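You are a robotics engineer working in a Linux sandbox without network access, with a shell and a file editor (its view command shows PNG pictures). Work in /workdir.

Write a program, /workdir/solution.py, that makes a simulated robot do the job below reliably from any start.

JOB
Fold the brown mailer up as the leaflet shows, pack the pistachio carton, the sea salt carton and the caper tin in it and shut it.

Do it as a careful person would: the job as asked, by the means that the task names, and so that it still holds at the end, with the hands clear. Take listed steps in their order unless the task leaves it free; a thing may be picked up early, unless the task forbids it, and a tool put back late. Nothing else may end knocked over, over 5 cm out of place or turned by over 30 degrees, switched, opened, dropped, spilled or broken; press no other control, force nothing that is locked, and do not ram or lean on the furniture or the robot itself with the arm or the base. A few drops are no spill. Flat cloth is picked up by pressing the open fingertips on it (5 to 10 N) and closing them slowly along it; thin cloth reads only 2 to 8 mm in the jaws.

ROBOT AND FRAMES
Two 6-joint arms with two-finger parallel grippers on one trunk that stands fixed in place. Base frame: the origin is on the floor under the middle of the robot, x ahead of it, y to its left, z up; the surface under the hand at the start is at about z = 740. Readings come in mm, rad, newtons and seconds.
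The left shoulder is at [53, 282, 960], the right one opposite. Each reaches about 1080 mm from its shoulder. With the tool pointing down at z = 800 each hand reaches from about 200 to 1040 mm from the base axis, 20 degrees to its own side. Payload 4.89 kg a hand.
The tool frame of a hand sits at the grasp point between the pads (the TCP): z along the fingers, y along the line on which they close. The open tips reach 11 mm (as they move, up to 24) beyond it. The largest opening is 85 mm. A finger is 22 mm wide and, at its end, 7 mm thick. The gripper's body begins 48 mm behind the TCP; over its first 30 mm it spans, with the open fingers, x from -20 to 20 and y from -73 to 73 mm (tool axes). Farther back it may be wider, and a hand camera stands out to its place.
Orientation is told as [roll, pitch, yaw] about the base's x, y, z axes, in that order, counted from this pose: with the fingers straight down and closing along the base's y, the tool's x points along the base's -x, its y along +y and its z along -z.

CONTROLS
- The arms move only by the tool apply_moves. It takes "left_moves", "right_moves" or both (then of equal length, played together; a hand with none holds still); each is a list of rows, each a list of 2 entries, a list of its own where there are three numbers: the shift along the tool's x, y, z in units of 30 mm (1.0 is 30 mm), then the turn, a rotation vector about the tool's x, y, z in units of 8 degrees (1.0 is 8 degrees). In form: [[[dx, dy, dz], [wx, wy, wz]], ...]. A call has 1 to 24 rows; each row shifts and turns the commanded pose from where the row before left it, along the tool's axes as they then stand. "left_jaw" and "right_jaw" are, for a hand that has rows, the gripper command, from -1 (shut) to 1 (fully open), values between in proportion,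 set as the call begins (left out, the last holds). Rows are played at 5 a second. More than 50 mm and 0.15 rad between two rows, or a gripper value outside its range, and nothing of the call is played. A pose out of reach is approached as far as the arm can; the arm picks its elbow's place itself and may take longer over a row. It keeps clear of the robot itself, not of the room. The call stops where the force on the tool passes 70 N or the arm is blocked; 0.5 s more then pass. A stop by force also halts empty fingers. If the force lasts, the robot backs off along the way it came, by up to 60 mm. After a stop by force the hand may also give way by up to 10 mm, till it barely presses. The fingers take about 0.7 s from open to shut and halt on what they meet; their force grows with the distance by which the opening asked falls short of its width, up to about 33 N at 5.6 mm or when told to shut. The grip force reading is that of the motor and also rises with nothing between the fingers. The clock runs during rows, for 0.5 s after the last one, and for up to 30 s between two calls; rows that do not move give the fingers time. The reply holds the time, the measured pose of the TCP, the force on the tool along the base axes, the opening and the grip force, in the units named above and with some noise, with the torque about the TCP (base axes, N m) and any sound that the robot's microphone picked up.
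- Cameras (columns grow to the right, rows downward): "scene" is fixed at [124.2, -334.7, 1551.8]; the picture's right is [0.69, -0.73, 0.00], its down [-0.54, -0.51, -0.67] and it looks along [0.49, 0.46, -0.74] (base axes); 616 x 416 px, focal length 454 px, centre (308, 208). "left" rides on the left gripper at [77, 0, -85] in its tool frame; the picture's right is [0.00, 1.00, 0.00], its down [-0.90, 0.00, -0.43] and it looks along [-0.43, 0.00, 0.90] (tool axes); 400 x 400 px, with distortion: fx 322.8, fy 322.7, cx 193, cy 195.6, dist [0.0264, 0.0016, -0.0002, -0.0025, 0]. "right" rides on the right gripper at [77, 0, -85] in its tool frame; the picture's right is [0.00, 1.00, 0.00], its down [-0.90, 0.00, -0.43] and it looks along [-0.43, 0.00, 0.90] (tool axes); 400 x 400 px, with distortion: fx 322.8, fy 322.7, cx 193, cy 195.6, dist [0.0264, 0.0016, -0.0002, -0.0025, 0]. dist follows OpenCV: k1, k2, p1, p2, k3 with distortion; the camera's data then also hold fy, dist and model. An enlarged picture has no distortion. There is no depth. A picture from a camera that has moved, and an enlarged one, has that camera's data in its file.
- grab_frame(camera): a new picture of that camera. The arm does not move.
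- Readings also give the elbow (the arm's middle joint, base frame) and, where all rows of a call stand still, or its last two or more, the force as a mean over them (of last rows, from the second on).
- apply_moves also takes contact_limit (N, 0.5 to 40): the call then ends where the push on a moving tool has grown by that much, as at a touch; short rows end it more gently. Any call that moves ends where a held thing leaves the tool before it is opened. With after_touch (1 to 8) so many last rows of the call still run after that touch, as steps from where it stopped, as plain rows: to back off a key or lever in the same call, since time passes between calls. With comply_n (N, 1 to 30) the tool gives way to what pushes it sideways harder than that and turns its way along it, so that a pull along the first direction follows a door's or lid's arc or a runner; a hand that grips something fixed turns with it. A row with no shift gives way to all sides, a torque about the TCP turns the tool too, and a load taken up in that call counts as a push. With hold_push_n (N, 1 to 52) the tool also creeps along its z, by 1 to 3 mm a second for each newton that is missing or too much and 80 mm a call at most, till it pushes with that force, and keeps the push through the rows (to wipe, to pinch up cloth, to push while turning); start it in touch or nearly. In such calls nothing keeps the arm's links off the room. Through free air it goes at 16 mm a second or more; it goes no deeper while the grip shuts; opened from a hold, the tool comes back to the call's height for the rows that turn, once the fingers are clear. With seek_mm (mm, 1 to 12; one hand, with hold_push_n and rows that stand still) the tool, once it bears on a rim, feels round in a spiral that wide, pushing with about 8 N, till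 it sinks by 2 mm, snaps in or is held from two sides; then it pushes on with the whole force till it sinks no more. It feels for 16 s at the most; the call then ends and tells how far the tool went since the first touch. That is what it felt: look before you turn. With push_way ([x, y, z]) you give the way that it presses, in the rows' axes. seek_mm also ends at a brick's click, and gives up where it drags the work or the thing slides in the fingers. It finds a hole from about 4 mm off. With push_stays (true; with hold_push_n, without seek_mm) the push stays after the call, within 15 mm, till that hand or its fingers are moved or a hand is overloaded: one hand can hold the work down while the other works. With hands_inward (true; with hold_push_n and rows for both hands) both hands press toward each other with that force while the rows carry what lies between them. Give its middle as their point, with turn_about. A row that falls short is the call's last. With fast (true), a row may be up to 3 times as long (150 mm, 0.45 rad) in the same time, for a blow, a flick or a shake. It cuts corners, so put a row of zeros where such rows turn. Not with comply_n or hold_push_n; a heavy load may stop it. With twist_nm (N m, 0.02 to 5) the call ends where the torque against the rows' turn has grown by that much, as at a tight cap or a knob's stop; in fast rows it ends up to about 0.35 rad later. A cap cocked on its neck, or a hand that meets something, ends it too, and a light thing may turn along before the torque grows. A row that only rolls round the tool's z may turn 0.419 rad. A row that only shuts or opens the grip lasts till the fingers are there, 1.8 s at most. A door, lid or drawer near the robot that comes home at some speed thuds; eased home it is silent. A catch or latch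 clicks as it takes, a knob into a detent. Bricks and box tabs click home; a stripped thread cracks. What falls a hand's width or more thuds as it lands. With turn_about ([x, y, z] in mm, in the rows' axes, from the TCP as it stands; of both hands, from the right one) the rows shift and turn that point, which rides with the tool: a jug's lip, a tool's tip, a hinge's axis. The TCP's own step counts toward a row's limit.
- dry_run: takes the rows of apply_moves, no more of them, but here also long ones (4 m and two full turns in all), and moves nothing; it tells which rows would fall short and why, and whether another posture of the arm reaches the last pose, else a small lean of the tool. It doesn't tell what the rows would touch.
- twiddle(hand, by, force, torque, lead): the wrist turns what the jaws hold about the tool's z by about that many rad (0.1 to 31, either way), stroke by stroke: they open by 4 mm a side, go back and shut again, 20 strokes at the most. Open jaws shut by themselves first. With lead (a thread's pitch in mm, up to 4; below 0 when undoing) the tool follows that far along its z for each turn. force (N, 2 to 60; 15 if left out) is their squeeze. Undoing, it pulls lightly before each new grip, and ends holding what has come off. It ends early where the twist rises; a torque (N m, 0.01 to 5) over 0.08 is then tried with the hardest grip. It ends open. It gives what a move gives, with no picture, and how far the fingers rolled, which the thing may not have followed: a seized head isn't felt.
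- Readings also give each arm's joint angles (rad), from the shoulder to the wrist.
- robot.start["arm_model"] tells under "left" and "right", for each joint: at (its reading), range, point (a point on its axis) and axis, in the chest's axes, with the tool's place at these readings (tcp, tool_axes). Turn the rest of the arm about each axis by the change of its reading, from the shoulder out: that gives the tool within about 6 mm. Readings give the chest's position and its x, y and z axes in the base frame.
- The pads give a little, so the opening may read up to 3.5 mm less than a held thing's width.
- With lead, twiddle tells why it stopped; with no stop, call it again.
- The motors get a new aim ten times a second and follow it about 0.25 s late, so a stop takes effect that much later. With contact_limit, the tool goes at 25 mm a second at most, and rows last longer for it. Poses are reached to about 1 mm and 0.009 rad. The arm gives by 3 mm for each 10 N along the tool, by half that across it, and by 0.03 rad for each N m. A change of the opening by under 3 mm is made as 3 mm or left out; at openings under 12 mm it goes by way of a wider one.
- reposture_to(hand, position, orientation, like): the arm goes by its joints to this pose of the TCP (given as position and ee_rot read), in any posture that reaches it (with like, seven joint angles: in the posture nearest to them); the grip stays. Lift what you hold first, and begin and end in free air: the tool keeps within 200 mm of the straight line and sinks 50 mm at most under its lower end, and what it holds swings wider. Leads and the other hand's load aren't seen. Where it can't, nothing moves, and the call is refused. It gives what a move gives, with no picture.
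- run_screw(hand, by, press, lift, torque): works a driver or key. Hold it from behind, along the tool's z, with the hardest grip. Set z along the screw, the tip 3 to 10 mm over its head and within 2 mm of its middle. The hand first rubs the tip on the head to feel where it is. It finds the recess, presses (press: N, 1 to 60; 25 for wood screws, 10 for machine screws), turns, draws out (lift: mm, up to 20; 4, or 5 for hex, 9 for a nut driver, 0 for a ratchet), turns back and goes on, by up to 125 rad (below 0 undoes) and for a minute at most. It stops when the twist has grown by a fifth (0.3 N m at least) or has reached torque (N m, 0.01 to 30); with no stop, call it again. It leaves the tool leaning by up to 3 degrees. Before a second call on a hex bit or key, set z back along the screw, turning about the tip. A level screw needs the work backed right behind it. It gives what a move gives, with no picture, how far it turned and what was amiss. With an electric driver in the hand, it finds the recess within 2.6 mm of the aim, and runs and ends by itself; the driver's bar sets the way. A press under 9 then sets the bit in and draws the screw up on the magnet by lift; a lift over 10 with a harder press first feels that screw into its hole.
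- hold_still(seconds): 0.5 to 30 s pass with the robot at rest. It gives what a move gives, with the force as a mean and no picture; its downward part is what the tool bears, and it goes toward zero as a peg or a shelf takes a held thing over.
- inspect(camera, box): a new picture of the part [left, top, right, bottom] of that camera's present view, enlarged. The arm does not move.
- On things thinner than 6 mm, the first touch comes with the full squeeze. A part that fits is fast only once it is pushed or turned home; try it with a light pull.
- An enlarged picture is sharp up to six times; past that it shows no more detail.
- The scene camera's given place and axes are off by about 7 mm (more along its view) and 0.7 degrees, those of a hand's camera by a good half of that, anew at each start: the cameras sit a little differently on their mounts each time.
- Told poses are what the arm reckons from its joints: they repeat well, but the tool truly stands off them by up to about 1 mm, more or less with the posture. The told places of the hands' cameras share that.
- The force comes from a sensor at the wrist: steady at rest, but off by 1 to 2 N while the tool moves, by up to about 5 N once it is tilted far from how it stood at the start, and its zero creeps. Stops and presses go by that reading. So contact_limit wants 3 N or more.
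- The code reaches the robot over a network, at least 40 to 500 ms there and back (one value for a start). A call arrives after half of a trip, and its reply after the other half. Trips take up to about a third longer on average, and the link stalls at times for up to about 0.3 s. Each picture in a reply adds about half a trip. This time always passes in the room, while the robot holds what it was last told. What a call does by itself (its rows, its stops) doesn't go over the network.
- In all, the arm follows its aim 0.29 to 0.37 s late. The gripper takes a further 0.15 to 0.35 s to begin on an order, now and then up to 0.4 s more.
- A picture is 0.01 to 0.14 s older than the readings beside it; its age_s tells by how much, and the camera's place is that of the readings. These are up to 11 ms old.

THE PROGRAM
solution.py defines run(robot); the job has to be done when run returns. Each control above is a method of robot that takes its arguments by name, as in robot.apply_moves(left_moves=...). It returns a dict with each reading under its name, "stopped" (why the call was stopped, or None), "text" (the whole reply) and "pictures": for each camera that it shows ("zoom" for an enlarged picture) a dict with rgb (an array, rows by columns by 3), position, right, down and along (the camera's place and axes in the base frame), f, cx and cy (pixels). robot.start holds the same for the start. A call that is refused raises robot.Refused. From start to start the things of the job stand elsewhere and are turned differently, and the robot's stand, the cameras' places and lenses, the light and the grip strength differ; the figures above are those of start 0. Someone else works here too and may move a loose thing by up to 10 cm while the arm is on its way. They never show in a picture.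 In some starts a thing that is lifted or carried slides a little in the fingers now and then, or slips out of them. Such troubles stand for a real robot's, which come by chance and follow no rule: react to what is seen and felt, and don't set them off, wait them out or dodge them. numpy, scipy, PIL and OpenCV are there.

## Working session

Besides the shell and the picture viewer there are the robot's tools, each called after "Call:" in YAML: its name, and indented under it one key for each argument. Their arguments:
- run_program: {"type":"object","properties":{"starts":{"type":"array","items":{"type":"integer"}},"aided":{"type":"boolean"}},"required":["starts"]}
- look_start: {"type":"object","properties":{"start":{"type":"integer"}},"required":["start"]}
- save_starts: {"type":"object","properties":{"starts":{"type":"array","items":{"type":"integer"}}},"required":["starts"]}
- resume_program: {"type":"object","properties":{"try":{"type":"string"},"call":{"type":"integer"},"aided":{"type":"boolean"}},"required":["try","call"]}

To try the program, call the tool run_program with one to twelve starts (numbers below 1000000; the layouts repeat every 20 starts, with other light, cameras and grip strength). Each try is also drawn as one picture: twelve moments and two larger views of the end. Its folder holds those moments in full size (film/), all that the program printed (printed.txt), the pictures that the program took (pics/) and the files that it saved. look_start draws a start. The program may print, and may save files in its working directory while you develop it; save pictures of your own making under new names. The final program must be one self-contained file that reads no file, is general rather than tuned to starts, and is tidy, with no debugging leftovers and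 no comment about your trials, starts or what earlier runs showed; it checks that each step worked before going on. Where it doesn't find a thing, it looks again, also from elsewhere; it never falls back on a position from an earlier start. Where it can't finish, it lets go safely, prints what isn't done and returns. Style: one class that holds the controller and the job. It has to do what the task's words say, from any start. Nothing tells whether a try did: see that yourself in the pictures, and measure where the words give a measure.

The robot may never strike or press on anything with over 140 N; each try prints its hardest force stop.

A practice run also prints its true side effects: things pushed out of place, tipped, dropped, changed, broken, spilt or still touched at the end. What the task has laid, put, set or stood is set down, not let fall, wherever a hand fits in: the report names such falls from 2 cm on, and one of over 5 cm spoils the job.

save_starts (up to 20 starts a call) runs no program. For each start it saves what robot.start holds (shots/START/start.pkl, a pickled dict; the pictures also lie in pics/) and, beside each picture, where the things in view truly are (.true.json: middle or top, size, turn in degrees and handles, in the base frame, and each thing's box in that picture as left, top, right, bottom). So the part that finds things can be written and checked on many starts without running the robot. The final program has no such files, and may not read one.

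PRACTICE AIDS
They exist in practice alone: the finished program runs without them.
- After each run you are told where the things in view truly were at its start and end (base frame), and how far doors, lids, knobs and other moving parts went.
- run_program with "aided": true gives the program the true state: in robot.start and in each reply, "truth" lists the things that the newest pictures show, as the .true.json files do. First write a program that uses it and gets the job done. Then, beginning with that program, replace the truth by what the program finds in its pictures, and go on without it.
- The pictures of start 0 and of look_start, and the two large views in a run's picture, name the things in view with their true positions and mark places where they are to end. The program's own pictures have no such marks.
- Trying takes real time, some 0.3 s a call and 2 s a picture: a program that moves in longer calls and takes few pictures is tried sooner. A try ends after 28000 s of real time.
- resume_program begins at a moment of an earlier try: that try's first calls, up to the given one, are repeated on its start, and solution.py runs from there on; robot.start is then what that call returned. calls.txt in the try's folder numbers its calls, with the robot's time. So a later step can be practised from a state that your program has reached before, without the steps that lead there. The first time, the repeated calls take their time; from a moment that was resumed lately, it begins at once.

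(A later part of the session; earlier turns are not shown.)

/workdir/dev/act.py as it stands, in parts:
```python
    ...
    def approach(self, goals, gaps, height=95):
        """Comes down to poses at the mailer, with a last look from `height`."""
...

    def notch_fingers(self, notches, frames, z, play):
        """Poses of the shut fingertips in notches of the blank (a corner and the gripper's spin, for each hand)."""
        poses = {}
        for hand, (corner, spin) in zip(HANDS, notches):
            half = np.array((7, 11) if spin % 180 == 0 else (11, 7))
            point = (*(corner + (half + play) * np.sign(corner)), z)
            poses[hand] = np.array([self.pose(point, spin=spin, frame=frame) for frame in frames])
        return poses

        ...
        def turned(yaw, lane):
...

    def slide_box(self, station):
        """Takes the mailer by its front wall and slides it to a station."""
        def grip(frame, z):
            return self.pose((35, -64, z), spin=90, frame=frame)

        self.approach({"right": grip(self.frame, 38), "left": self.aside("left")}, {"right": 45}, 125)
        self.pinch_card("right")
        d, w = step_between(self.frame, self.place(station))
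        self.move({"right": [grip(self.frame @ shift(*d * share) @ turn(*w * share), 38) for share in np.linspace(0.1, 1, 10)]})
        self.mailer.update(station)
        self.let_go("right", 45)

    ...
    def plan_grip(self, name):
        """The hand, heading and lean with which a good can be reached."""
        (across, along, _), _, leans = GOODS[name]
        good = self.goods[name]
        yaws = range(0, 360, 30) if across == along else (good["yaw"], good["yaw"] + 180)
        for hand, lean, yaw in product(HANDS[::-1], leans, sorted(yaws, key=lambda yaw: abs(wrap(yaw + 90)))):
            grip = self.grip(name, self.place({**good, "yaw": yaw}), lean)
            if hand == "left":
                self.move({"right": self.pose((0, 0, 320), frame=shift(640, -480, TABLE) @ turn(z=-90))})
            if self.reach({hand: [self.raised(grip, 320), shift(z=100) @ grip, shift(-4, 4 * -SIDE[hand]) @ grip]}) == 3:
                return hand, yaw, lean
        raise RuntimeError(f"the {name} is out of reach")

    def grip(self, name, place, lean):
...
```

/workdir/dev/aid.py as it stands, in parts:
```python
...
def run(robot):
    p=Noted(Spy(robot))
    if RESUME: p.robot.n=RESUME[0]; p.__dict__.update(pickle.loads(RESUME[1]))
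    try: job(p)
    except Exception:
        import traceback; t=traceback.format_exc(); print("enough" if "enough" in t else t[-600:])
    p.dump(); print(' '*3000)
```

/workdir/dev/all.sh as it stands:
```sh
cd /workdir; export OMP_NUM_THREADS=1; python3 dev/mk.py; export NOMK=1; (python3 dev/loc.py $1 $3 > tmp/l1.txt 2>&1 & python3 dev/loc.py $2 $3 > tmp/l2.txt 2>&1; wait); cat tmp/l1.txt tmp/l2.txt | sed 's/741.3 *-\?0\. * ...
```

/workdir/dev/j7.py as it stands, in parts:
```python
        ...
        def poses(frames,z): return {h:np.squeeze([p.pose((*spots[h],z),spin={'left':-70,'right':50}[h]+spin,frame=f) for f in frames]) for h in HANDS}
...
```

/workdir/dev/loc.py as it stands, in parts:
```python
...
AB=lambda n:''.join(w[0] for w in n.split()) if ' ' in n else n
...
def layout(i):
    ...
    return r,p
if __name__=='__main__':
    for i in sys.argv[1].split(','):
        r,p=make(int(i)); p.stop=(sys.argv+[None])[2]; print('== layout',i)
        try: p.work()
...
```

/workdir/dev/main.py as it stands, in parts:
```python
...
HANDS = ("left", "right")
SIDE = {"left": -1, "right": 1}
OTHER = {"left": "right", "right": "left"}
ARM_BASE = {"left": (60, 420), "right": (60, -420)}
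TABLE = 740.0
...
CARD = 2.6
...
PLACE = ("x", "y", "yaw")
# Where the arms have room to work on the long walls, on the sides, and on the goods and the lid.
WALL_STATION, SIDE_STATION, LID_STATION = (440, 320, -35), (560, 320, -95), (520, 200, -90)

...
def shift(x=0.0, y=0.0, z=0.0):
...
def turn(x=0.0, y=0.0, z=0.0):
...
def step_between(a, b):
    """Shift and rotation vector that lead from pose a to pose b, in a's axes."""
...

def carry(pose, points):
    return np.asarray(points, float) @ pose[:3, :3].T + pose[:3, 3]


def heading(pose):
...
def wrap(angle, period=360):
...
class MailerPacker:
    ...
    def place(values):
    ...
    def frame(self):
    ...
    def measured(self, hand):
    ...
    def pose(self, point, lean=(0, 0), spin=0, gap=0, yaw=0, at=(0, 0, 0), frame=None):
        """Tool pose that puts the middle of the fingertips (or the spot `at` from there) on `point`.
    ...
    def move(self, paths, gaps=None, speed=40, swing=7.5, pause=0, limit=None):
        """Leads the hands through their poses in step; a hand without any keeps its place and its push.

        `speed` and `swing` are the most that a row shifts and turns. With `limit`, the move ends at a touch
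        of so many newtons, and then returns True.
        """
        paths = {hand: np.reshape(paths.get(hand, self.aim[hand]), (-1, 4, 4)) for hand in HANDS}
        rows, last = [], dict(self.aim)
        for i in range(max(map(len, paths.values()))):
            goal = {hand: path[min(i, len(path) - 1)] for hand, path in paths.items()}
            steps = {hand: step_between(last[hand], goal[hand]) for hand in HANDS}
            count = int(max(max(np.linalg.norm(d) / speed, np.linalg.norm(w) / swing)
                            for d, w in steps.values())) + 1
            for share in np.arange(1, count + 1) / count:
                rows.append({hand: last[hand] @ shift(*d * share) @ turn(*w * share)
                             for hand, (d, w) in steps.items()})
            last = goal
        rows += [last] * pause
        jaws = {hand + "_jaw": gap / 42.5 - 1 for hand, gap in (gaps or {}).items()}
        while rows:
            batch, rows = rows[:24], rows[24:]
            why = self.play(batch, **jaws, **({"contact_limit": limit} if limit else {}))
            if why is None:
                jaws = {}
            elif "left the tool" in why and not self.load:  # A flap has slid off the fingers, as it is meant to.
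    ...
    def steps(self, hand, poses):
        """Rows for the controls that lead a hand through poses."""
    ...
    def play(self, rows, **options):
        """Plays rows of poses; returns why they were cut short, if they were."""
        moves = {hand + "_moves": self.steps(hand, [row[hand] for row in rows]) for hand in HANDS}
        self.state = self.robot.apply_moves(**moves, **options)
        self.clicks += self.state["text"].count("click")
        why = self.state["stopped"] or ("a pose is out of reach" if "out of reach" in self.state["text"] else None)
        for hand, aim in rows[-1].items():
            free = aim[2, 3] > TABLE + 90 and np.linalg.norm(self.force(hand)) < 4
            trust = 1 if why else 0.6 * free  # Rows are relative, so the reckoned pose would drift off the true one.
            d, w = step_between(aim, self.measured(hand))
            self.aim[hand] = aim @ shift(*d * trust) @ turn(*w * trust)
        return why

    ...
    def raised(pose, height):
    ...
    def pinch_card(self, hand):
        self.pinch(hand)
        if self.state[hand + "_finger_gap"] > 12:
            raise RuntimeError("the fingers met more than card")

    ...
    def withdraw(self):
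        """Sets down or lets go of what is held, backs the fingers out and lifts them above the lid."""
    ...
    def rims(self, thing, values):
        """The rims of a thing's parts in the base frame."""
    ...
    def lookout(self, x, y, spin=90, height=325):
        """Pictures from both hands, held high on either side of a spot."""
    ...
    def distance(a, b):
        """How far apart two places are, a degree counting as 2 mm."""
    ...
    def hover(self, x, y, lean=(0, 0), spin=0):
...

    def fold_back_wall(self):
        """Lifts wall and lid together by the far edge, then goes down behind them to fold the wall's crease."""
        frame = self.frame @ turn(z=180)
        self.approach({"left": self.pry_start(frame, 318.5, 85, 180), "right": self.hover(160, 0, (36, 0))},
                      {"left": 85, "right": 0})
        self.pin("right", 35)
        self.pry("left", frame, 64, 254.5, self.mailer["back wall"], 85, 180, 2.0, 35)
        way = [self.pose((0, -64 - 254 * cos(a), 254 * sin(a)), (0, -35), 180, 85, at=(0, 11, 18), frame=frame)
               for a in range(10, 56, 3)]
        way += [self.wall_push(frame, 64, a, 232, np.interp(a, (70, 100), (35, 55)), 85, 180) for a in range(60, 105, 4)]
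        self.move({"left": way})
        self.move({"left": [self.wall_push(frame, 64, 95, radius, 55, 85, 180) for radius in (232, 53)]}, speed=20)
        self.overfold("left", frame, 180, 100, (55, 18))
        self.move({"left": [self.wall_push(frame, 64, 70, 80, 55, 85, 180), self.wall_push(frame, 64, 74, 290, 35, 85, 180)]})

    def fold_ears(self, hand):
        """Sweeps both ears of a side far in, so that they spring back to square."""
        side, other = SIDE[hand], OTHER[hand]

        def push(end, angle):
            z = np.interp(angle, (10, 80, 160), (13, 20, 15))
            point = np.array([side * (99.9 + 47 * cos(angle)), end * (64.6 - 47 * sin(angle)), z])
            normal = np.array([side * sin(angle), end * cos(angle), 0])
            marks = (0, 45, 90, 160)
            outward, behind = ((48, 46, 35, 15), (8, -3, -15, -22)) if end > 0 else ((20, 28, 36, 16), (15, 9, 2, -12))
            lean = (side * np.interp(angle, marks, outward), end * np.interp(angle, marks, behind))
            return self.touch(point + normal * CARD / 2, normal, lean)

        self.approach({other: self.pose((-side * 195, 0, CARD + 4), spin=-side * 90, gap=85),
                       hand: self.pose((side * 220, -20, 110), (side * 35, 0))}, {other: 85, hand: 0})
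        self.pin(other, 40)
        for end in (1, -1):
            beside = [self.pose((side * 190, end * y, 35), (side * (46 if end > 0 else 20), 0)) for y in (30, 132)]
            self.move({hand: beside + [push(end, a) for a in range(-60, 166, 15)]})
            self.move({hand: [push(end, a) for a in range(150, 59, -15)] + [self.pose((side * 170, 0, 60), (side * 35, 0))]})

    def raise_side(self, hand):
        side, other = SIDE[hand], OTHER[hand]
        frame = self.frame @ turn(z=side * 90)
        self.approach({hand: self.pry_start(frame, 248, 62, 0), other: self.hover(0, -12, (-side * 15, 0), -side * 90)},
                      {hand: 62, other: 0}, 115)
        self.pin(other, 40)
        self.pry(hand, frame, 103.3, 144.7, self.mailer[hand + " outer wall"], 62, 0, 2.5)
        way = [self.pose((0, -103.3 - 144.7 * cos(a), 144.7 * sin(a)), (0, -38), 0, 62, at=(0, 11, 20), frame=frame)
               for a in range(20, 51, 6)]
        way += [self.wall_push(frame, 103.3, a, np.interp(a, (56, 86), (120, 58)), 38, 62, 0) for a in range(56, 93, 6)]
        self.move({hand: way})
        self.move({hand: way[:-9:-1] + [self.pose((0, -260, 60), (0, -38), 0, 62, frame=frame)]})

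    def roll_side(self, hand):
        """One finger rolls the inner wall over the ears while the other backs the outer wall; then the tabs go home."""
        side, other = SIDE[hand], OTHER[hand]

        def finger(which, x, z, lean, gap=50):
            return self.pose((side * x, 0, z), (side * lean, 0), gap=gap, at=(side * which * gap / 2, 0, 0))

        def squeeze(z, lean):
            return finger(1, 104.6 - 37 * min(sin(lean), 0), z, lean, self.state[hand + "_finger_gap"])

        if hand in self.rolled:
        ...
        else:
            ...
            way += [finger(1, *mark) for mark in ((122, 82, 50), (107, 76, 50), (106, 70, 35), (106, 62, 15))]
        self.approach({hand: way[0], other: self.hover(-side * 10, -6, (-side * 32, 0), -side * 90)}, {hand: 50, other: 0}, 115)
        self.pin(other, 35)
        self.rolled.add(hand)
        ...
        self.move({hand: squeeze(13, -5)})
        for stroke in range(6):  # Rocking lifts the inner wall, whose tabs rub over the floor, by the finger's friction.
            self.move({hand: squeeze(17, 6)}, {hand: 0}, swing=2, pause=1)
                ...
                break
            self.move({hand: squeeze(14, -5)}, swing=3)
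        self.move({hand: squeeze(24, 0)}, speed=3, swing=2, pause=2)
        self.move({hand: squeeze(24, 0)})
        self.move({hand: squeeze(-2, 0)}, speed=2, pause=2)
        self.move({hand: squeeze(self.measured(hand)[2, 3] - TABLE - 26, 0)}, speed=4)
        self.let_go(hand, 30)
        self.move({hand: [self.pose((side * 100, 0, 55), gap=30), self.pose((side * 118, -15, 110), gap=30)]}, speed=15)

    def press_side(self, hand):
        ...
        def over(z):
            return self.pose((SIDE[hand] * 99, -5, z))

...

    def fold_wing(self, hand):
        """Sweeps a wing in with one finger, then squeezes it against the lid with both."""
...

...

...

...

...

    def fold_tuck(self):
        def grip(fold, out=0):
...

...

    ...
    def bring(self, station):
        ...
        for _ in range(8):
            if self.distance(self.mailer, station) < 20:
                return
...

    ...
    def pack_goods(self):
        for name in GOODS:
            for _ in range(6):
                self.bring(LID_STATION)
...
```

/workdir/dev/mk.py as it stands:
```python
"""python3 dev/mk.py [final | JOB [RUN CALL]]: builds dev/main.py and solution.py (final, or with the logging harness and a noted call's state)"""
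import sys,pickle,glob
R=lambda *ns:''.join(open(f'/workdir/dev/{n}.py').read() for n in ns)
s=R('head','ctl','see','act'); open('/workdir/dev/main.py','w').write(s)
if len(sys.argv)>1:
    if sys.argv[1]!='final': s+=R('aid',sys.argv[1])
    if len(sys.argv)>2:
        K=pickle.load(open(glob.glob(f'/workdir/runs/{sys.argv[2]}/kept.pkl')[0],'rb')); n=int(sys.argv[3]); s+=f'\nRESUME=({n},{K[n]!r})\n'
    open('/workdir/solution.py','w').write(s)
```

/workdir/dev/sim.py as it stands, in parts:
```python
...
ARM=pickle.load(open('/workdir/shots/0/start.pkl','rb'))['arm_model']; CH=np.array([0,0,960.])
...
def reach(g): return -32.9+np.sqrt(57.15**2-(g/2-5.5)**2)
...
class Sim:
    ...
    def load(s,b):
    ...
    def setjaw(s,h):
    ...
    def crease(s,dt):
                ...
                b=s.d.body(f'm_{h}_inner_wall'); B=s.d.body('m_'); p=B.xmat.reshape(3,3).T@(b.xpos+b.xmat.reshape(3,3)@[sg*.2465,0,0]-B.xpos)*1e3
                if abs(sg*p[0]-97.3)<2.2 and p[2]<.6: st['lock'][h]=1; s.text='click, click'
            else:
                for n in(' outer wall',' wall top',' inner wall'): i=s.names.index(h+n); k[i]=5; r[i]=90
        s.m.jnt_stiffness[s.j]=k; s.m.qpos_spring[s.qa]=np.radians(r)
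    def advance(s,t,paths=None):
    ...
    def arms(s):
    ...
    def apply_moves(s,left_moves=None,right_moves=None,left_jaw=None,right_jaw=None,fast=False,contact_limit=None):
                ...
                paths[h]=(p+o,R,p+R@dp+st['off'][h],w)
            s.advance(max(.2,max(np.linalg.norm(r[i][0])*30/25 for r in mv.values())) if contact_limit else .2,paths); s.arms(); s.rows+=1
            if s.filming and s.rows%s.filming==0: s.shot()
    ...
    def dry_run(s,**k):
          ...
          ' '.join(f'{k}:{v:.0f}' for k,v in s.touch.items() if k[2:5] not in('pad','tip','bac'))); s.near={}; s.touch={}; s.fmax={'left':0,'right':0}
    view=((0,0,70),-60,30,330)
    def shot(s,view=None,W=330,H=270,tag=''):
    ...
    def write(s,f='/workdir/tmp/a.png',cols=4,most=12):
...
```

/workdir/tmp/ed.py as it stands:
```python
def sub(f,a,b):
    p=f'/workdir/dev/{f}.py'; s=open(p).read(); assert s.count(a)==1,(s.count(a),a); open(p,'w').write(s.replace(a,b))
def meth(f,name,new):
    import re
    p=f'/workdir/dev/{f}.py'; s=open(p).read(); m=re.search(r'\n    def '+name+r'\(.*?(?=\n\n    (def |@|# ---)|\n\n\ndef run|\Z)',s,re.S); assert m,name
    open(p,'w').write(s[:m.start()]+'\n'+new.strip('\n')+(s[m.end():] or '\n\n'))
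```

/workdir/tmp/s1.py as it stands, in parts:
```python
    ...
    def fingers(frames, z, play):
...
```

```bash
cd /workdir
cat > tmp/e3.py <<'EOF'
from ed import *
import re
p='/workdir/dev/act.py'; s=open(p).read(); a=s.index('    def notch_fingers'); b=s.index('    def slide_box')
s=s[:a]+'''    def ways_to(self, station):
        """Ways of the flat blank to a station: to the free strip between robot and leaflet, where it is turned."""
        swing = wrap(station["yaw"] - self.mailer["yaw"])
        for lane in (355, 325, 295):
            way = []
            for yaw in self.mailer["yaw"] + np.linspace(0, swing, int(abs(swing) / 6) + 1)[:-3]:
                x, y = np.concatenate(self.rims("mailer", {**self.mailer, "x": 0, "y": 0, "yaw": yaw}))[:, 0, :2].T
                way.append(shift(max(675 - x.max(), 190 - x.min(), 382), lane - y.mean(), TABLE) @ turn(z=yaw))
            way.append(self.place(station))
            yield between(self.frame, way[0], np.linspace(0, 1, 8)) + way[1:]

    def sliding(self, spots, way, z):
        """Poses of the shut fingers at two spots of the blank along its way, with the cameras turned apart."""
        middle = heading(way[len(way) // 2])
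        return {hand: [self.pose((*spot, z), spin=bearing - middle, frame=frame) for frame in way]
                for hand, spot, bearing in zip(HANDS, spots, (-160, -10))}

    def plan_slide(self, station):
        """Spots for the fingers, and as much of a way to the station as the arms can follow them on."""
        spots = [(side * x, y) for side in (-1, 1) for x, y in ((210, 0), (125, 95), (125, -95), (105, 200), (30, 280))]
        pairs = np.array([pair for pair in product(spots + [(0, -95)], repeat=2) if np.hypot(*np.subtract(*pair)) > 240])
        plans = []
        for rank, way in enumerate(self.ways_to(station)):
            left, right = np.array([(pairs @ frame[:2, :2].T + frame[:2, 3]) @ (1, 1j) for frame in way]).T
            bearing = np.angle(left - right, deg=True)
            rooms = np.min([2 * (70 - abs(wrap(bearing - 95))), left.real - 250, right.real - 250,
                            abs(left - ARM_BASE) - 330, abs(right - ARM_BASE) - 320,
                            290 - abs(abs(right - ARM_BASE.conjugate()) - 610)], 0)
            for pair, room in zip(pairs, np.minimum.accumulate(rooms, 1)):
                scores = (np.minimum(room, 30 + room / 20) + 3 * np.arange(len(way)))[7:23] - 4 * rank
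                plans.append((scores.max(), pair, way[:8 + scores.argmax()]))
        for _, pair, way in sorted(plans, key=lambda plan: -plan[0])[:12]:
            above, down = self.sliding(pair, way, 150), self.sliding(pair, way, 0)
            if self.reaches({hand: above[hand][:1] + down[hand] for hand in HANDS}):
                return pair, way
        raise RuntimeError("the blank is out of reach")

    def slide_blank(self, station):
        """Slides the flat blank under two fingers."""
        spots, way = self.plan_slide(station)

        def start(z):
            return {hand: poses[0] for hand, poses in self.sliding(spots, way, z).items()}

        self.move(start(150), dict.fromkeys(HANDS, 0))
        self.approach(start(CARD + 5), {})
        self.move(start(CARD - 6), speed=4)
        if self.move(self.sliding(spots, way, CARD - 6), limit=30):
            raise RuntimeError("the blank sticks")
        self.mailer.update(zip(PLACE, (*way[-1][:2, 3], heading(way[-1]))))

'''+s[b:]
open(p,'w').write(s)
sub('head','ARM_BASE = {"left": (60, 420), "right": (60, -420)}','ARM_BASE = 60 + 420j  # Of the left arm, as x + iy; the right one is its mirror image.')
sub('head','''def carry(''','''def between(a, b, shares):
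    """Poses at shares of the way from a to b."""
    d, w = step_between(a, b)
    return [a @ shift(*d * share) @ turn(*w * share) for share in shares]


def carry(''')
meth('ctl','reach','''
    def reaches(self, paths):
        moves = {hand + "_moves": self.steps(hand, poses) for hand, poses in paths.items()}
        return "fall short" not in self.robot.dry_run(**moves)["text"]
''')
sub('act','''if self.reach({hand: [self.raised(grip, 320), shift(z=100) @ grip, shift(-4, 4 * -SIDE[hand]) @ grip]}) == 3:''','''if self.reaches({hand: [self.raised(grip, 320), shift(z=100) @ grip, shift(-4, 4 * -SIDE[hand]) @ grip]}):''')
sub('ctl','''            steps = {hand: step_between(last[hand], goal[hand]) for hand in HANDS}
            count = int(max(max(np.linalg.norm(d) / speed, np.linalg.norm(w) / swing)
                            for d, w in steps.values())) + 1
            for share in np.arange(1, count + 1) / count:
                rows.append({hand: last[hand] @ shift(*d * share) @ turn(*w * share)
                             for hand, (d, w) in steps.items()})
''','''            lengths = np.linalg.norm([step_between(last[hand], goal[hand]) for hand in HANDS], axis=2)
            shares = np.linspace(0, 1, int(np.max(lengths / (speed, swing))) + 2)[1:]
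            rows += [dict(zip(HANDS, poses)) for poses in zip(*(between(last[hand], goal[hand], shares) for hand in HANDS))]
''')
sub('ctl','''            d, w = step_between(aim, self.measured(hand))
            self.aim[hand] = aim @ shift(*d * trust) @ turn(*w * trust)
''','''            self.aim[hand], = between(aim, self.measured(hand), [trust])
''')
sub('act','''        d, w = step_between(self.frame, self.place(station))
        self.move({"right": [grip(self.frame @ shift(*d * share) @ turn(*w * share), 38) for share in np.linspace(0.1, 1, 10)]})
''','''        self.move({"right": [grip(frame, 38) for frame in between(self.frame, self.place(station), np.linspace(0.1, 1, 10))]})
''')
EOF
(cd tmp && python3 e3.py) && grep -n ARM_BASE dev/*.py | grep -v main; sed -i 's/^    view=((0,0,70)/    def sweep(s):\n        for g in ("board","leaflet","beam"):\n            for b in range(s.m.ngeom):\n                if s.gn[b].startswith("m_"):\n                    v=mujoco.mj_geomDistance(s.m,s.d,s.m.geom(g).id,b,.06,None)*1e3\n                    if v<s.near.get(g,(1e9,))[0] and v!=0: s.near[g]=(v,s.gn[b][2:],s.st["calls"])\n&/; s/s.arms(); s.rows+=1/s.arms(); s.sweep(); s.rows+=1/' dev/sim.py; time sh dev/all.sh 0,1,2,3,4,5,6,7,8,9 10,11,12,13,14,15,16,17,18,19 fold_front_wall | sed 's/slide_blank t=[0-9]* #[0-9]* //; s/Fmax [^]]*]//' | tr -s ' ' | tr '\n' ' ' | sed 's/== layout/\n/g' | cut -c1-330
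```

```text
dev/act.py:97:                            abs(left - ARM_BASE) - 330, abs(right - ARM_BASE) - 320,
dev/act.py:98:                            290 - abs(abs(right - ARM_BASE.conjugate()) - 610)], 0)
dev/head.py:19:ARM_BASE = 60 + 420j  # Of the left arm, as x + iy; the right one is its mirror image.

 0 M=[443.3 323.4 -38. ] board=3[right_inner_wall@8]  
 1 M=[385.3 331.6 -67.8]  M=[437.2 318.7 -36.9]  
 2 M=[446.3 317.1 -37.2] board=9[right_inner_wall@8]  
 3 M=[442.7 317.9 -37.9] leaflet=9[tuck_flap@8]  
 4 M=[488.6 324.4 59.6]  M=[442.8 296.2 11.3]  M=[439.1 318.1 -31.8]  
 5 M=[443.3 322.7 -37.4]  
 6 M=[441.7 322. -37.9]  
 7 M=[443.2 317.7 -37.7]  
 8 M=[442.9 319.8 -37.6]  
 9 M=[442.1 313.8 -34.9]  
 10 M=[440.9 311.7 -36.8]  
 11 M=[416.8 315. -44.4] board=1[right_inner_wall_tab-34@8] leaflet=-33[right_lid_wing@11]  M=[438.1 318.9 -35.9] leaflet=-0[tuck_flap@16]  
 12 M=[444.8 312.9 -37.1]  
 13 M=[437.3 316.6 -31.2]  
 14 M=[441.9 314.3 -34.9]  
 15 M=[446.4 314. -36.8]  
 16 M=[443.5 314.1 -37.3]  
 17 M=[442.2 319.3 -37.7]  
 18 M=[383.4 333.4 -69.1]  M=[436.7 318.6 -36.9]  
 19 M=[438.1 315.1 -37.2]  
real	1m37.469s
user	3m0.151s
sys	0m0.467s
```

```bash
cd /workdir && python3 - <<'EOF'
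import sys; sys.path.insert(0,'dev')
from loc import *
for i in range(20): print(i,layout(i)['leaf'],end='; ')
import pickle
L_,_=pickle.load(open('runs/028_start11/log.pkl','rb'))
print(); seen=None
for l in L_:
    t=l['truth'].get('mailer leaflet')
    if t and t!=seen: print(l['n'],t); seen=t
EOF
ls runs/028_start11/film | head -20 | tr '\n' ' '; ls runs/028_start11/pics | tr '\n' ' ' | cut -c1-600
```

```text
0 (1035.0, 290, -90); 1 (919.0, 290, -90); 2 (951.0, 290, -90); 3 (880.0, 220.0, -95.0); 4 (883.0, 284.0, -95.0); 5 (1038.0, 290, -90); 6 (965.0, 290, -90); 7 (878.0, -10.0, -100.0); 8 (962.0, 290, -90); 9 (920.0, 203.0, -100.0); 10 (938.0, 290, -90); 11 (837.0, 299.0, -77.0); 12 (910.0, 290, -90); 13 (904.0, 130.0, -102.0); 14 (931.0, 314.0, -96.0); 15 (1007.0, 290, -90); 16 (900, 290, -90); 17 (914.0, 290, -90); 18 (858.0, 270.0, -98.0); 19 (900, 290, -90); 
0 {'name': 'mailer leaflet', 'centre': [837.0, 299.0, 873.0], 'size': [420.0, 193.0, 265.0], 'yaw': -77.0, 'tilt': 0, 'foot_top_z': [740.0, 1005.0]}
00_0s.png 01_24s.png 02_42s.png 03_66s.png 04_85s.png 05_133s.png 06_161s.png 07_225s.png 08_268s.png 09_341s.png 10_405s.png 11_499s.png 000_left.json 000_left.png 000_right.json 000_right.png 000_scene.json 000_scene.png 002_left.json 002_left.png 004_right.json 004_right.png 006_left.json 006_left.png 007_right.json 007_right.png 010_left.json 010_left.png 011_right.json 011_right.png 015_left.json 015_left.png 016_right.json 016_right.png 025_left.json 025_left.png 026_right.json 026_right.png 030_left.json 030_left.png 031_right.json 031_right.png 040_left.json 040_left.png 041_right.json 041_right.png 045_left.json 045_left.png 046_right.json 046_right.png 059_left.json 059_left.png 060_right.json 060_right.png 064_left.js
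```

View /workdir/runs/028_start11/film.png

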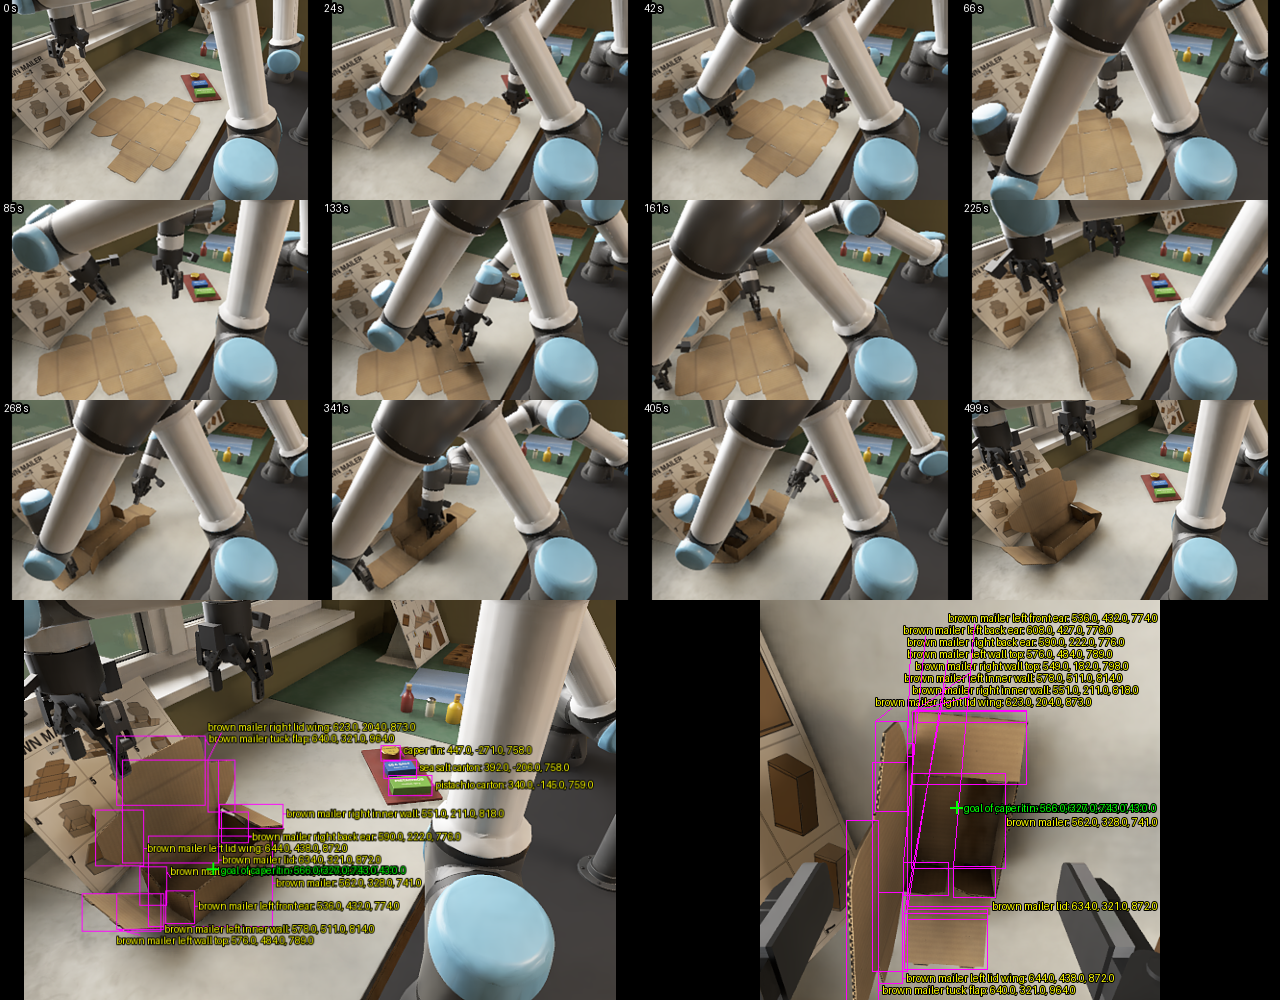

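```bash
cd /workdir && cat > tmp/e4.py <<'EOF'
from ed import *
meth('act','ways_to','''
    def ways_to(self, station):
        """Ways of the flat blank toward a station; it is turned in the free strip between robot and leaflet."""
        swing = wrap(station["yaw"] - self.mailer["yaw"])
        for lane in (355, 325, 295):
            way = []
            for yaw in self.mailer["yaw"] + np.linspace(0, swing, int(abs(swing) / 6) + 1):
                x, y = np.concatenate(self.rims("mailer", {**self.mailer, "x": 0, "y": 0, "yaw": yaw}))[:, 0, :2].T
                way.append(shift(max(675 - x.max(), 190 - x.min(), 378), lane - y.mean(), TABLE) @ turn(z=yaw))
            if abs(swing) < 15:
                way = [self.place(station)]
            yield between(self.frame, way[0], np.linspace(0, 1, 8)) + way[1:]
''')
sub('act','if self.distance(self.mailer, station) < 20:','if self.distance(self.mailer, station) < 14:')
EOF
(cd tmp && python3 e4.py); cat > dev/kin.py <<'EOF'
"""Kinematic clearance of each action at shifted stations."""
import sys; sys.path.insert(0,'/workdir/dev')
from loc import *
import mujoco, sim
class Rec(MailerPacker):
    def glance(s): s.rec.append(None)
    def wait(s,t): pass
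    def feel(s,g): s.move(g); return {h:2 for h in g}
    def play(s,rows,**k):
        for h in HANDS:
            if h+'_jaw' in k: s.state[h+'_finger_gap']=(k[h+'_jaw']+1)*42.5
        s.rec+=[(r,{h:s.state[h+'_finger_gap'] for h in HANDS}) for r in rows]; s.aim=dict(rows[-1])
def check(r,station,actions):
    out={}
    for name,*a in actions:
        p=Rec(r); p.state=dict(r.start); p.rec=[]; p.view=lambda h:None; p.mailer.update(zip(PLACE,station)); p.lookout(station[0]+10,station[1]); getattr(p,name)(*a); p.withdraw(); p.lookout(station[0]+10,station[1])
        for h in HANDS: r.st['q'][h]=np.array(sim.ARM[h]['at'])
        r.near={}; last=None; r.st['calls']=0
        for x in p.rec:
            if x is None: r.st['calls']=1000; continue
            row,g=x; r.st['calls']+=1
            if last and max(np.linalg.norm(np.linalg.norm(step_between(last[h],row[h]),axis=1)*(1,4)) for h in HANDS)<12: continue
            last=row
            for h in HANDS:
                r.st['cmd'][h]=(row[h][:3,3],row[h][:3,:3]); r.d.joint(h).qpos=np.r_[row[h][:3,3]/1e3,Rotation.from_matrix(row[h][:3,:3]).as_quat(scalar_first=True)]; r.st['jaw'][h]=g[h]
                for f in 'ab': r.d.joint(h+f).qpos=g[h]/2e3; r.d.joint(h+f+'z').qpos=(sim.reach(g[h])-24)/1e3
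                r.setjaw(h)
            r.arms()
        for k,v in r.near.items():
            if k[1:] in('lim','sing','IK','body','leafl','self','R') and v[0]<out.get(k,(1e9,))[0]: out[k]=(v[0],f"{v[1]}@{AB(name.replace('_',' '))}{a[0][0] if a else ''}{v[2]}")
    print(station,' '.join(f'{k}={v[0]:.0f}[{v[1]}]' for k,v in sorted(out.items()) if v[0]<(70 if 'body' in k else 30)))
A=[('fold_front_wall',),('fold_back_wall',)]; B=[(n,h) for n in('fold_ears','raise_side','roll_side') for h in HANDS]; C=[('fold_wing',h) for h in HANDS]+[('fold_tuck',),('shut',)]
if __name__=='__main__':
    r=Sim(**layout(11))
    for st in eval(sys.argv[2]): check(r,st,eval(sys.argv[1]))
EOF
python3 dev/kin.py A "[(440,320,-35),(446,324,-32),(434,316,-39),(430,330,-35),(425,310,-35)]" & NOMK=1 python3 dev/kin.py B "[(560,320,-95),(545,320,-95),(530,320,-95),(545,290,-95),(545,290,-90),(530,290,-90),(545,320,-88)]"; wait
```

```text
(440, 320, -35) LR=20[cam/block@ffw1050] lbody=60[w1/up@ffw3] rbody=60[w2/beam@ffw1036] rlim=5[j3@fbw34]
(446, 324, -32) LR=20[cam/block@ffw1050] lbody=60[w1/up@ffw3] rIK=-22[@fbw34] rbody=60[cam/beam@ffw1] rlim=-43[j3@fbw1009]
(434, 316, -39) LR=20[cam/block@ffw1049] lbody=60[w1/up@ffw3] rbody=50[w2/beam@ffw1035] rlim=29[j3@fbw33]
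(430, 330, -35) LR=20[cam/block@ffw1050] lbody=60[w1/up@ffw3] rbody=55[w2/beam@ffw1036] rlim=8[j3@fbw34]
(425, 310, -35) LR=20[cam/block@ffw1050] lbody=60[w1/up@ffw3] llim=29[j3@fbw1082] rbody=52[w2/beam@ffw1036] rlim=22[j3@fbw34]
(560, 320, -95) lbody=60[w1/up@fel6] lleafl=-21[block/leaflet@fel1018] llim=17[j3@fel1050] rbody=60[cam/beam@fel1] rlim=27[j3@rsl18]
(545, 320, -95) lbody=60[w1/up@fel5] lleafl=-8[block/leaflet@fel1018] llim=15[j3@fel1050] rbody=60[cam/beam@fel1]
(530, 320, -95) lbody=60[w1/up@fel4] lleafl=4[block/leaflet@fel1018] llim=12[j3@fel1050] rbody=60[cam/beam@fel1]
(545, 290, -95) lbody=60[w1/up@fel5] lleafl=-11[block/leaflet@fel1019] llim=13[j3@fel1050] rbody=60[cam/beam@fel1]
(545, 290, -90) lbody=55[w2/up@fel1051] lleafl=-1[block/leaflet@fel1018] llim=10[j3@fel1051] rbody=60[cam/beam@fel1]
(530, 290, -90) lbody=41[w2/up@fel1051] lleafl=12[block/leaflet@fel1018] llim=7[j3@fel1051] rbody=60[cam/beam@fel1]
(545, 320, -88) lbody=55[w2/up@fel1050] lleafl=18[block/leaflet@fel1018] llim=10[j3@fel1050] rbody=60[cam/beam@fel1] rlim=30[j3@rsl18]
```

```bash
cd /workdir && cat > tmp/e5.py <<'EOF'
from ed import *
sub('act','self.hover(160, 0, (36, 0))','self.hover(160, 0, (35, -15))')
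sub('act','''            marks = (0, 45, 90, 160)
            outward, behind = ((48, 46, 35, 15), (8, -3, -15, -22)) if end > 0 else ((20, 28, 36, 16), (15, 9, 2, -12))
''','''            marks = (-50, 0, 45, 90, 160)
            outward = (48, 48, 46, 35, 15) if end > 0 else (24, 20, 28, 36, 16)
            behind = (-3, 7, -3, -15, -22) if end > 0 else (2, 13, 9, 2, -12)
''')
sub('act','(side * (46 if end > 0 else 20), 0)) for y in (30, 132)]','(side * (46 if end > 0 else 24), -end * 4)) for y in (30, 130)]')
EOF
(cd tmp && python3 e5.py); python3 dev/mk.py; export NOMK=1; python3 dev/kin.py A "[(436,320,-35),(446,324,-31),(428,314,-39)]" & python3 dev/kin.py B "[(560,320,-95),(548,320,-92),(538,315,-90),(555,325,-94)]"; wait; python3 dev/kin.py C "[(520,200,-90),(510,210,-86),(530,190,-94)]"
```

```text
(436, 320, -35) LR=20[cam/block@ffw1050] lbody=60[w1/up@ffw3] rbody=58[w2/beam@ffw1036]
(446, 324, -31) LR=20[cam/block@ffw1050] lbody=60[w1/up@ffw3] rbody=60[cam/beam@ffw1]
(428, 314, -39) LR=20[cam/block@ffw1049] lbody=60[w1/up@ffw3] rbody=47[w2/beam@ffw1035]
(560, 320, -95) lbody=60[w1/up@fel6] lleafl=0[block/leaflet@fel1018] llim=26[j3@fel1054] rbody=60[cam/beam@fel1] rlim=27[j3@rsl18]
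(548, 320, -92) lbody=60[w1/up@fel5] lleafl=20[linkb/leaflet@fel1018] llim=22[j3@fel1054] rbody=60[cam/beam@fel1]
(538, 315, -90) lbody=60[w1/up@fel5] llim=19[j3@fel1054] rbody=60[cam/beam@fel1]
(555, 325, -94) lbody=60[w1/up@fel5] lleafl=9[linkb/leaflet@fel1018] llim=25[j3@fel1054] rbody=60[cam/beam@fel1] rlim=27[j3@rsl18]
(520, 200, -90) lbody=60[linka/beam@fwl4] llim=27[j3@fwr1004] rbody=60[cam/beam@fwl1]
(510, 210, -86) lbody=60[w1/up@fwl4] llim=25[j3@fwr1004] rbody=60[cam/beam@fwl1] rlim=27[j3@shut29]
(530, 190, -94) lbody=60[linka/beam@fwl4] rbody=60[cam/beam@fwl1]
```

```bash
cd /workdir && cat > tmp/e6.py <<'EOF'
from ed import *
sub('head','(440, 320, -35), (560, 320, -95)','(436, 320, -35), (546, 318, -92)')
sub('act','return self.pose((side * x, 0, z), (side * lean, 0), gap=gap','return self.pose((side * x, -10, z), (side * lean, 0), gap=gap')
sub('act','self.hover(-side * 10, -6, (-side * 32, 0), -side * 90)','self.hover(0, -6, (-side * 22, -3), -side * 90)')
sub('act','[self.pose((side * 100, 0, 55), gap=30), self.pose((side * 118, -15, 110), gap=30)]','[self.pose((side * 100, -10, 55), gap=30), self.pose((side * 118, -25, 110), gap=30)]')
sub('act','self.pose((SIDE[hand] * 99, -5, z))','self.pose((SIDE[hand] * 99, -5, z), (0, -8))')
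sub('sim',"k[i]=5; r[i]=90","k[i]=2; r[i]=90")
sub('sim',"st['lock'][h]=1; s.text='click, click'","st['lock'][h]=1; s.text='click, click'\n            if st['lock'][h]:\n                for y in(-34,34): s.m.geom(f'm_{h}_inner_wall_tab{y}').conaffinity=2\n            if not st['lock'][h]: pass")
EOF
(cd tmp && python3 e6.py); python3 dev/mk.py; NOMK=1 python3 dev/kin.py B "[(546,318,-92)]";  sh dev/all.sh 11,18 4,16 pack_pist | cut -c1-220 | grep -v -E "vision off" | tr -s ' '
```

```text
(546, 318, -92) LR=4[linka/block@rsl1027] lbody=60[w1/up@fel5] lleafl=21[linkb/leaflet@fel1018] llim=22[j3@fel1054] rbody=60[cam/beam@fel1]
== layout 11
slide_blank t=42 #11 M=[426.9 305.1 -37.6] Fmax [28, 22] board=1[right_inner_wall_tab-34@8] leaflet=4[tuck_flap@8] 
slide_blank t=58 #19 M=[434.7 317.9 -35.3] Fmax [21, 23] 
fold_front_wall t=125 #36 M=[437.4 322.1 -35.2] fw=93(152) Fmax [55, 20] LR=22[cam/block@31] 
fold_back_wall t=203 #57 M=[438.9 318.1 -34.9] bw=93(151) Fmax [22, 34] 
slide_box t=220 #65 M=[546. 316.3 -91.9] Fmax [0, 14] 
fold_ears_righ t=254 #75 rbe=90(165) rfe=89(163) Fmax [47, 6] lcard=6[w3/left_lid_wing@69] rcard=7[block/right_lid_wing@71] r.link>R_front_ear:2
fold_ears_left t=288 #85 lbe=89(163) lfe=89(164) Fmax [4, 47] lcard=7[block/left_lid_wing@82] l.link>L_front_ear:4
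raise_side_left t=322 #100 M=[546.1 314.4 -91.9] low=43(89) Fmax [13, 49] r.link>front_wall:0 l.link>L_lid_wing:6
raise_side_righ t=355 #115 M=[545.7 315.9 -91.9] row=43(89) Fmax [49, 15] l.link>front_wall:0 r.link>R_lid_wing:8
roll_side_righ t=404 #132 M=[545.4 320.1 -91.7] fw=91(152) bw=86(151) rbe=129(165) row=90(91) rwt=90(105) riw=91(119) Fmax [46, 46] LR=2[block/linkb@119] rcard=12[block/tuck_flap@119] l.link>front_wall:4 r.knuck>R_back
roll_side_left t=452 #149 M=[544.8 317. -92.2] fw=87(152) lbe=94(163) lfe=95(164) low=88(91) lwt=91(105) liw=91(119) Fmax [38, 46] LR=4[linka/block@136] rcard=11[cam/right_outer_wall@143] r.link>front_wall:4 l.inl>L_b
slide_box t=469 #157 M=[520.5 201.7 -90.1] Fmax [0, 13] 
== layout 18
slide_blank t=40 #11 M=[379.3 333.5 -69.2] Fmax [26, 27] 
slide_blank t=62 #19 M=[421.8 308.5 -37. ] Fmax [23, 20] 
slide_blank t=78 #27 M=[434.9 318.7 -35.2] Fmax [22, 24] 
fold_front_wall t=145 #44 M=[438.2 323.1 -35.1] fw=93(152) Fmax [55, 20] LR=22[cam/block@39] 
fold_back_wall t=223 #65 M=[438.7 318.5 -34.5] bw=93(151) Fmax [20, 35] 
slide_box t=241 #73 M=[545.7 317.7 -91.9] Fmax [0, 7] 
fold_ears_righ t=275 #83 rbe=89(163) rfe=89(163) Fmax [47, 6] lcard=6[w3/left_lid_wing@77] rcard=7[block/right_lid_wing@79] r.link>R_front_ear:6
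fold_ears_left t=308 #93 lbe=88(163) lfe=89(162) Fmax [3, 47] lcard=6[block/left_lid_wing@90] l.link>L_front_ear:3
raise_side_left t=342 #108 M=[545.1 315.7 -92. ] low=43(89) Fmax [12, 47] r.link>front_wall:0 l.link>L_lid_wing:8
raise_side_righ t=376 #123 M=[545.2 317.4 -92. ] row=43(89) Fmax [48, 12] l.link>front_wall:0 r.link>R_lid_wing:9
roll_side_righ t=424 #140 M=[544.6 321.2 -92.1] fw=91(152) row=90(91) rwt=90(105) riw=90(120) Fmax [53, 41] LR=5[block/linkb@128] l.link>front_wall:4 r.inl>R_back_ear:18
roll_side_left t=472 #157 M=[543.9 316.2 -92.2] bw=86(151) lbe=128(163) low=90(91) lwt=90(105) liw=90(119) Fmax [38, 50] LR=4[linka/block@144] r.link>front_wall:4 l.inl>L_back_ear:19
slide_box t=489 #165 M=[520.6 200.5 -90. ] Fmax [0, 3] 
== layout 4
slide_blank t=48 #11 M=[488.6 324.4 59.6] Fmax [25, 21] 
slide_blank t=73 #19 M=[442.8 296.2 11.3] Fmax [22, 23] 
slide_blank t=97 #27 M=[424. 305.6 -32.1] Fmax [29, 23] 
slide_blank t=113 #35 M=[435.4 318.5 -34.7] Fmax [21, 22] 
fold_front_wall t=179 #52 M=[438.6 322.6 -34.6] fw=93(152) Fmax [53, 20] LR=22[cam/block@47] 
fold_back_wall t=258 #73 M=[439.9 318.6 -34.2] bw=93(151) Fmax [22, 34] 
slide_box t=276 #81 M=[546.1 317.2 -92. ] Fmax [0, 13] 
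fold_ears_righ t=309 #91 rbe=89(163) rfe=90(164) Fmax [48, 6] lcard=6[w3/left_lid_wing@85] rcard=7[block/right_lid_wing@88] r.link>R_front_ear:4
fold_ears_left t=343 #101 lbe=89(163) lfe=89(164) Fmax [6, 46] lcard=7[block/left_lid_wing@98] l.link>L_front_ear:6
raise_side_left t=377 #116 M=[546. 315.6 -92. ] low=43(88) Fmax [13, 50] r.link>front_wall:1 l.link>L_lid_wing:5
raise_side_righ t=410 #131 M=[546. 317.7 -92. ] row=43(89) Fmax [48, 12] lcard=-55[cam/left_outer_wall@128] l.link>front_wall:1 r.link>R_lid_wing:8
roll_side_righ t=458 #148 M=[545.7 321.8 -91.9] fw=91(152) bw=91(151) row=90(91) rwt=90(105) riw=90(119) Fmax [49, 34] LR=-60[knuckb/linkb@139] rcard=-51[block/right_back_ear@142] l.link>front_wall:4 r.inl>R_back_ear:1
roll_side_left t=506 #165 M=[545.3 317.5 -92.2] low=90(91) lwt=90(105) liw=90(119) Fmax [33, 44] LR=3[linka/block@152] r.link>front_wall:4 l.inl>L_back_ear:15
slide_box t=523 #173 M=[520.8 199.5 -90. ] Fmax [0, 13] 
== layout 16
slide_blank t=44 #11 M=[428.9 303.5 -37.2] Fmax [25, 22] 
slide_blank t=59 #19 M=[435. 317.9 -35.3] Fmax [20, 22] 
fold_front_wall t=126 #36 M=[437.6 321.8 -35.2] fw=93(152) Fmax [54, 19] LR=22[cam/block@31] 
fold_back_wall t=204 #57 M=[439. 317.4 -34.8] bw=93(151) Fmax [21, 35] 
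slide_box t=222 #65 M=[546.3 317.7 -92. ] Fmax [0, 12] 
fold_ears_righ t=256 #75 rbe=90(164) rfe=90(164) Fmax [48, 5] lcard=6[w3/left_lid_wing@69] rcard=7[block/right_lid_wing@72] r.link>R_front_ear:4
fold_ears_left t=290 #85 lbe=89(163) lfe=89(164) Fmax [5, 46] lcard=7[block/left_lid_wing@82] l.link>L_front_ear:4
raise_side_left t=323 #100 M=[546. 315.6 -92. ] low=43(89) Fmax [14, 47] r.link>front_wall:0 l.link>L_lid_wing:9
raise_side_righ t=357 #115 M=[545.9 317.8 -92. ] row=44(90) Fmax [49, 15] l.link>front_wall:0 r.link>R_lid_wing:7
roll_side_righ t=405 #132 M=[545.7 322. -91.8] fw=91(152) bw=91(151) row=90(91) rwt=90(105) riw=90(119) Fmax [44, 38] LR=3[block/linkb@119] rcard=12[block/tuck_flap@119] l.link>front_wall:5 r.inl>R_back_ear:16
roll_side_left t=453 #149 M=[545.1 316.7 -91.9] low=90(91) lwt=90(105) liw=90(120) Fmax [43, 58] LR=2[linka/block@136] rcard=12[cam/right_outer_wall@146] r.link>front_wall:4 l.inl>L_back_ear:20
slide_box t=470 #157 M=[519.8 200.2 -90. ] Fmax [0, 13] 
```

```bash
cd /workdir && cat > tmp/e7.py <<'EOF'
from ed import *
sub('act','self.hover(0, -6, (-side * 22, -3), -side * 90)','self.hover(-side * 10, -4, (-side * 30, 0), -side * 90)')
sub('act','''        self.move({hand: squeeze(24, 0)}, speed=3, swing=2, pause=2)
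        self.move({hand: squeeze(24, 0)})
        self.move({hand: squeeze(-2, 0)}, speed=2, pause=2)
''','''        for z in (23, 23, 11, 3, -2):
            self.move({hand: squeeze(z, 0)}, speed=3, swing=2, pause=1)
            if self.clicks >= 2:
                break
''')
sub('act','for stroke in range(6):','for _ in range(6):')
sub('aid','''print("enough" if "enough" in t else t[-600:])''','''print("enough" if "enough" in t else t[-500:])''')
EOF
(cd tmp && python3 e7.py); grep -n "enough" dev/aid.py; python3 dev/mk.py job
```

```text
57:        import traceback; t=traceback.format_exc(); print("enough" if "enough" in t else t[-500:])
```

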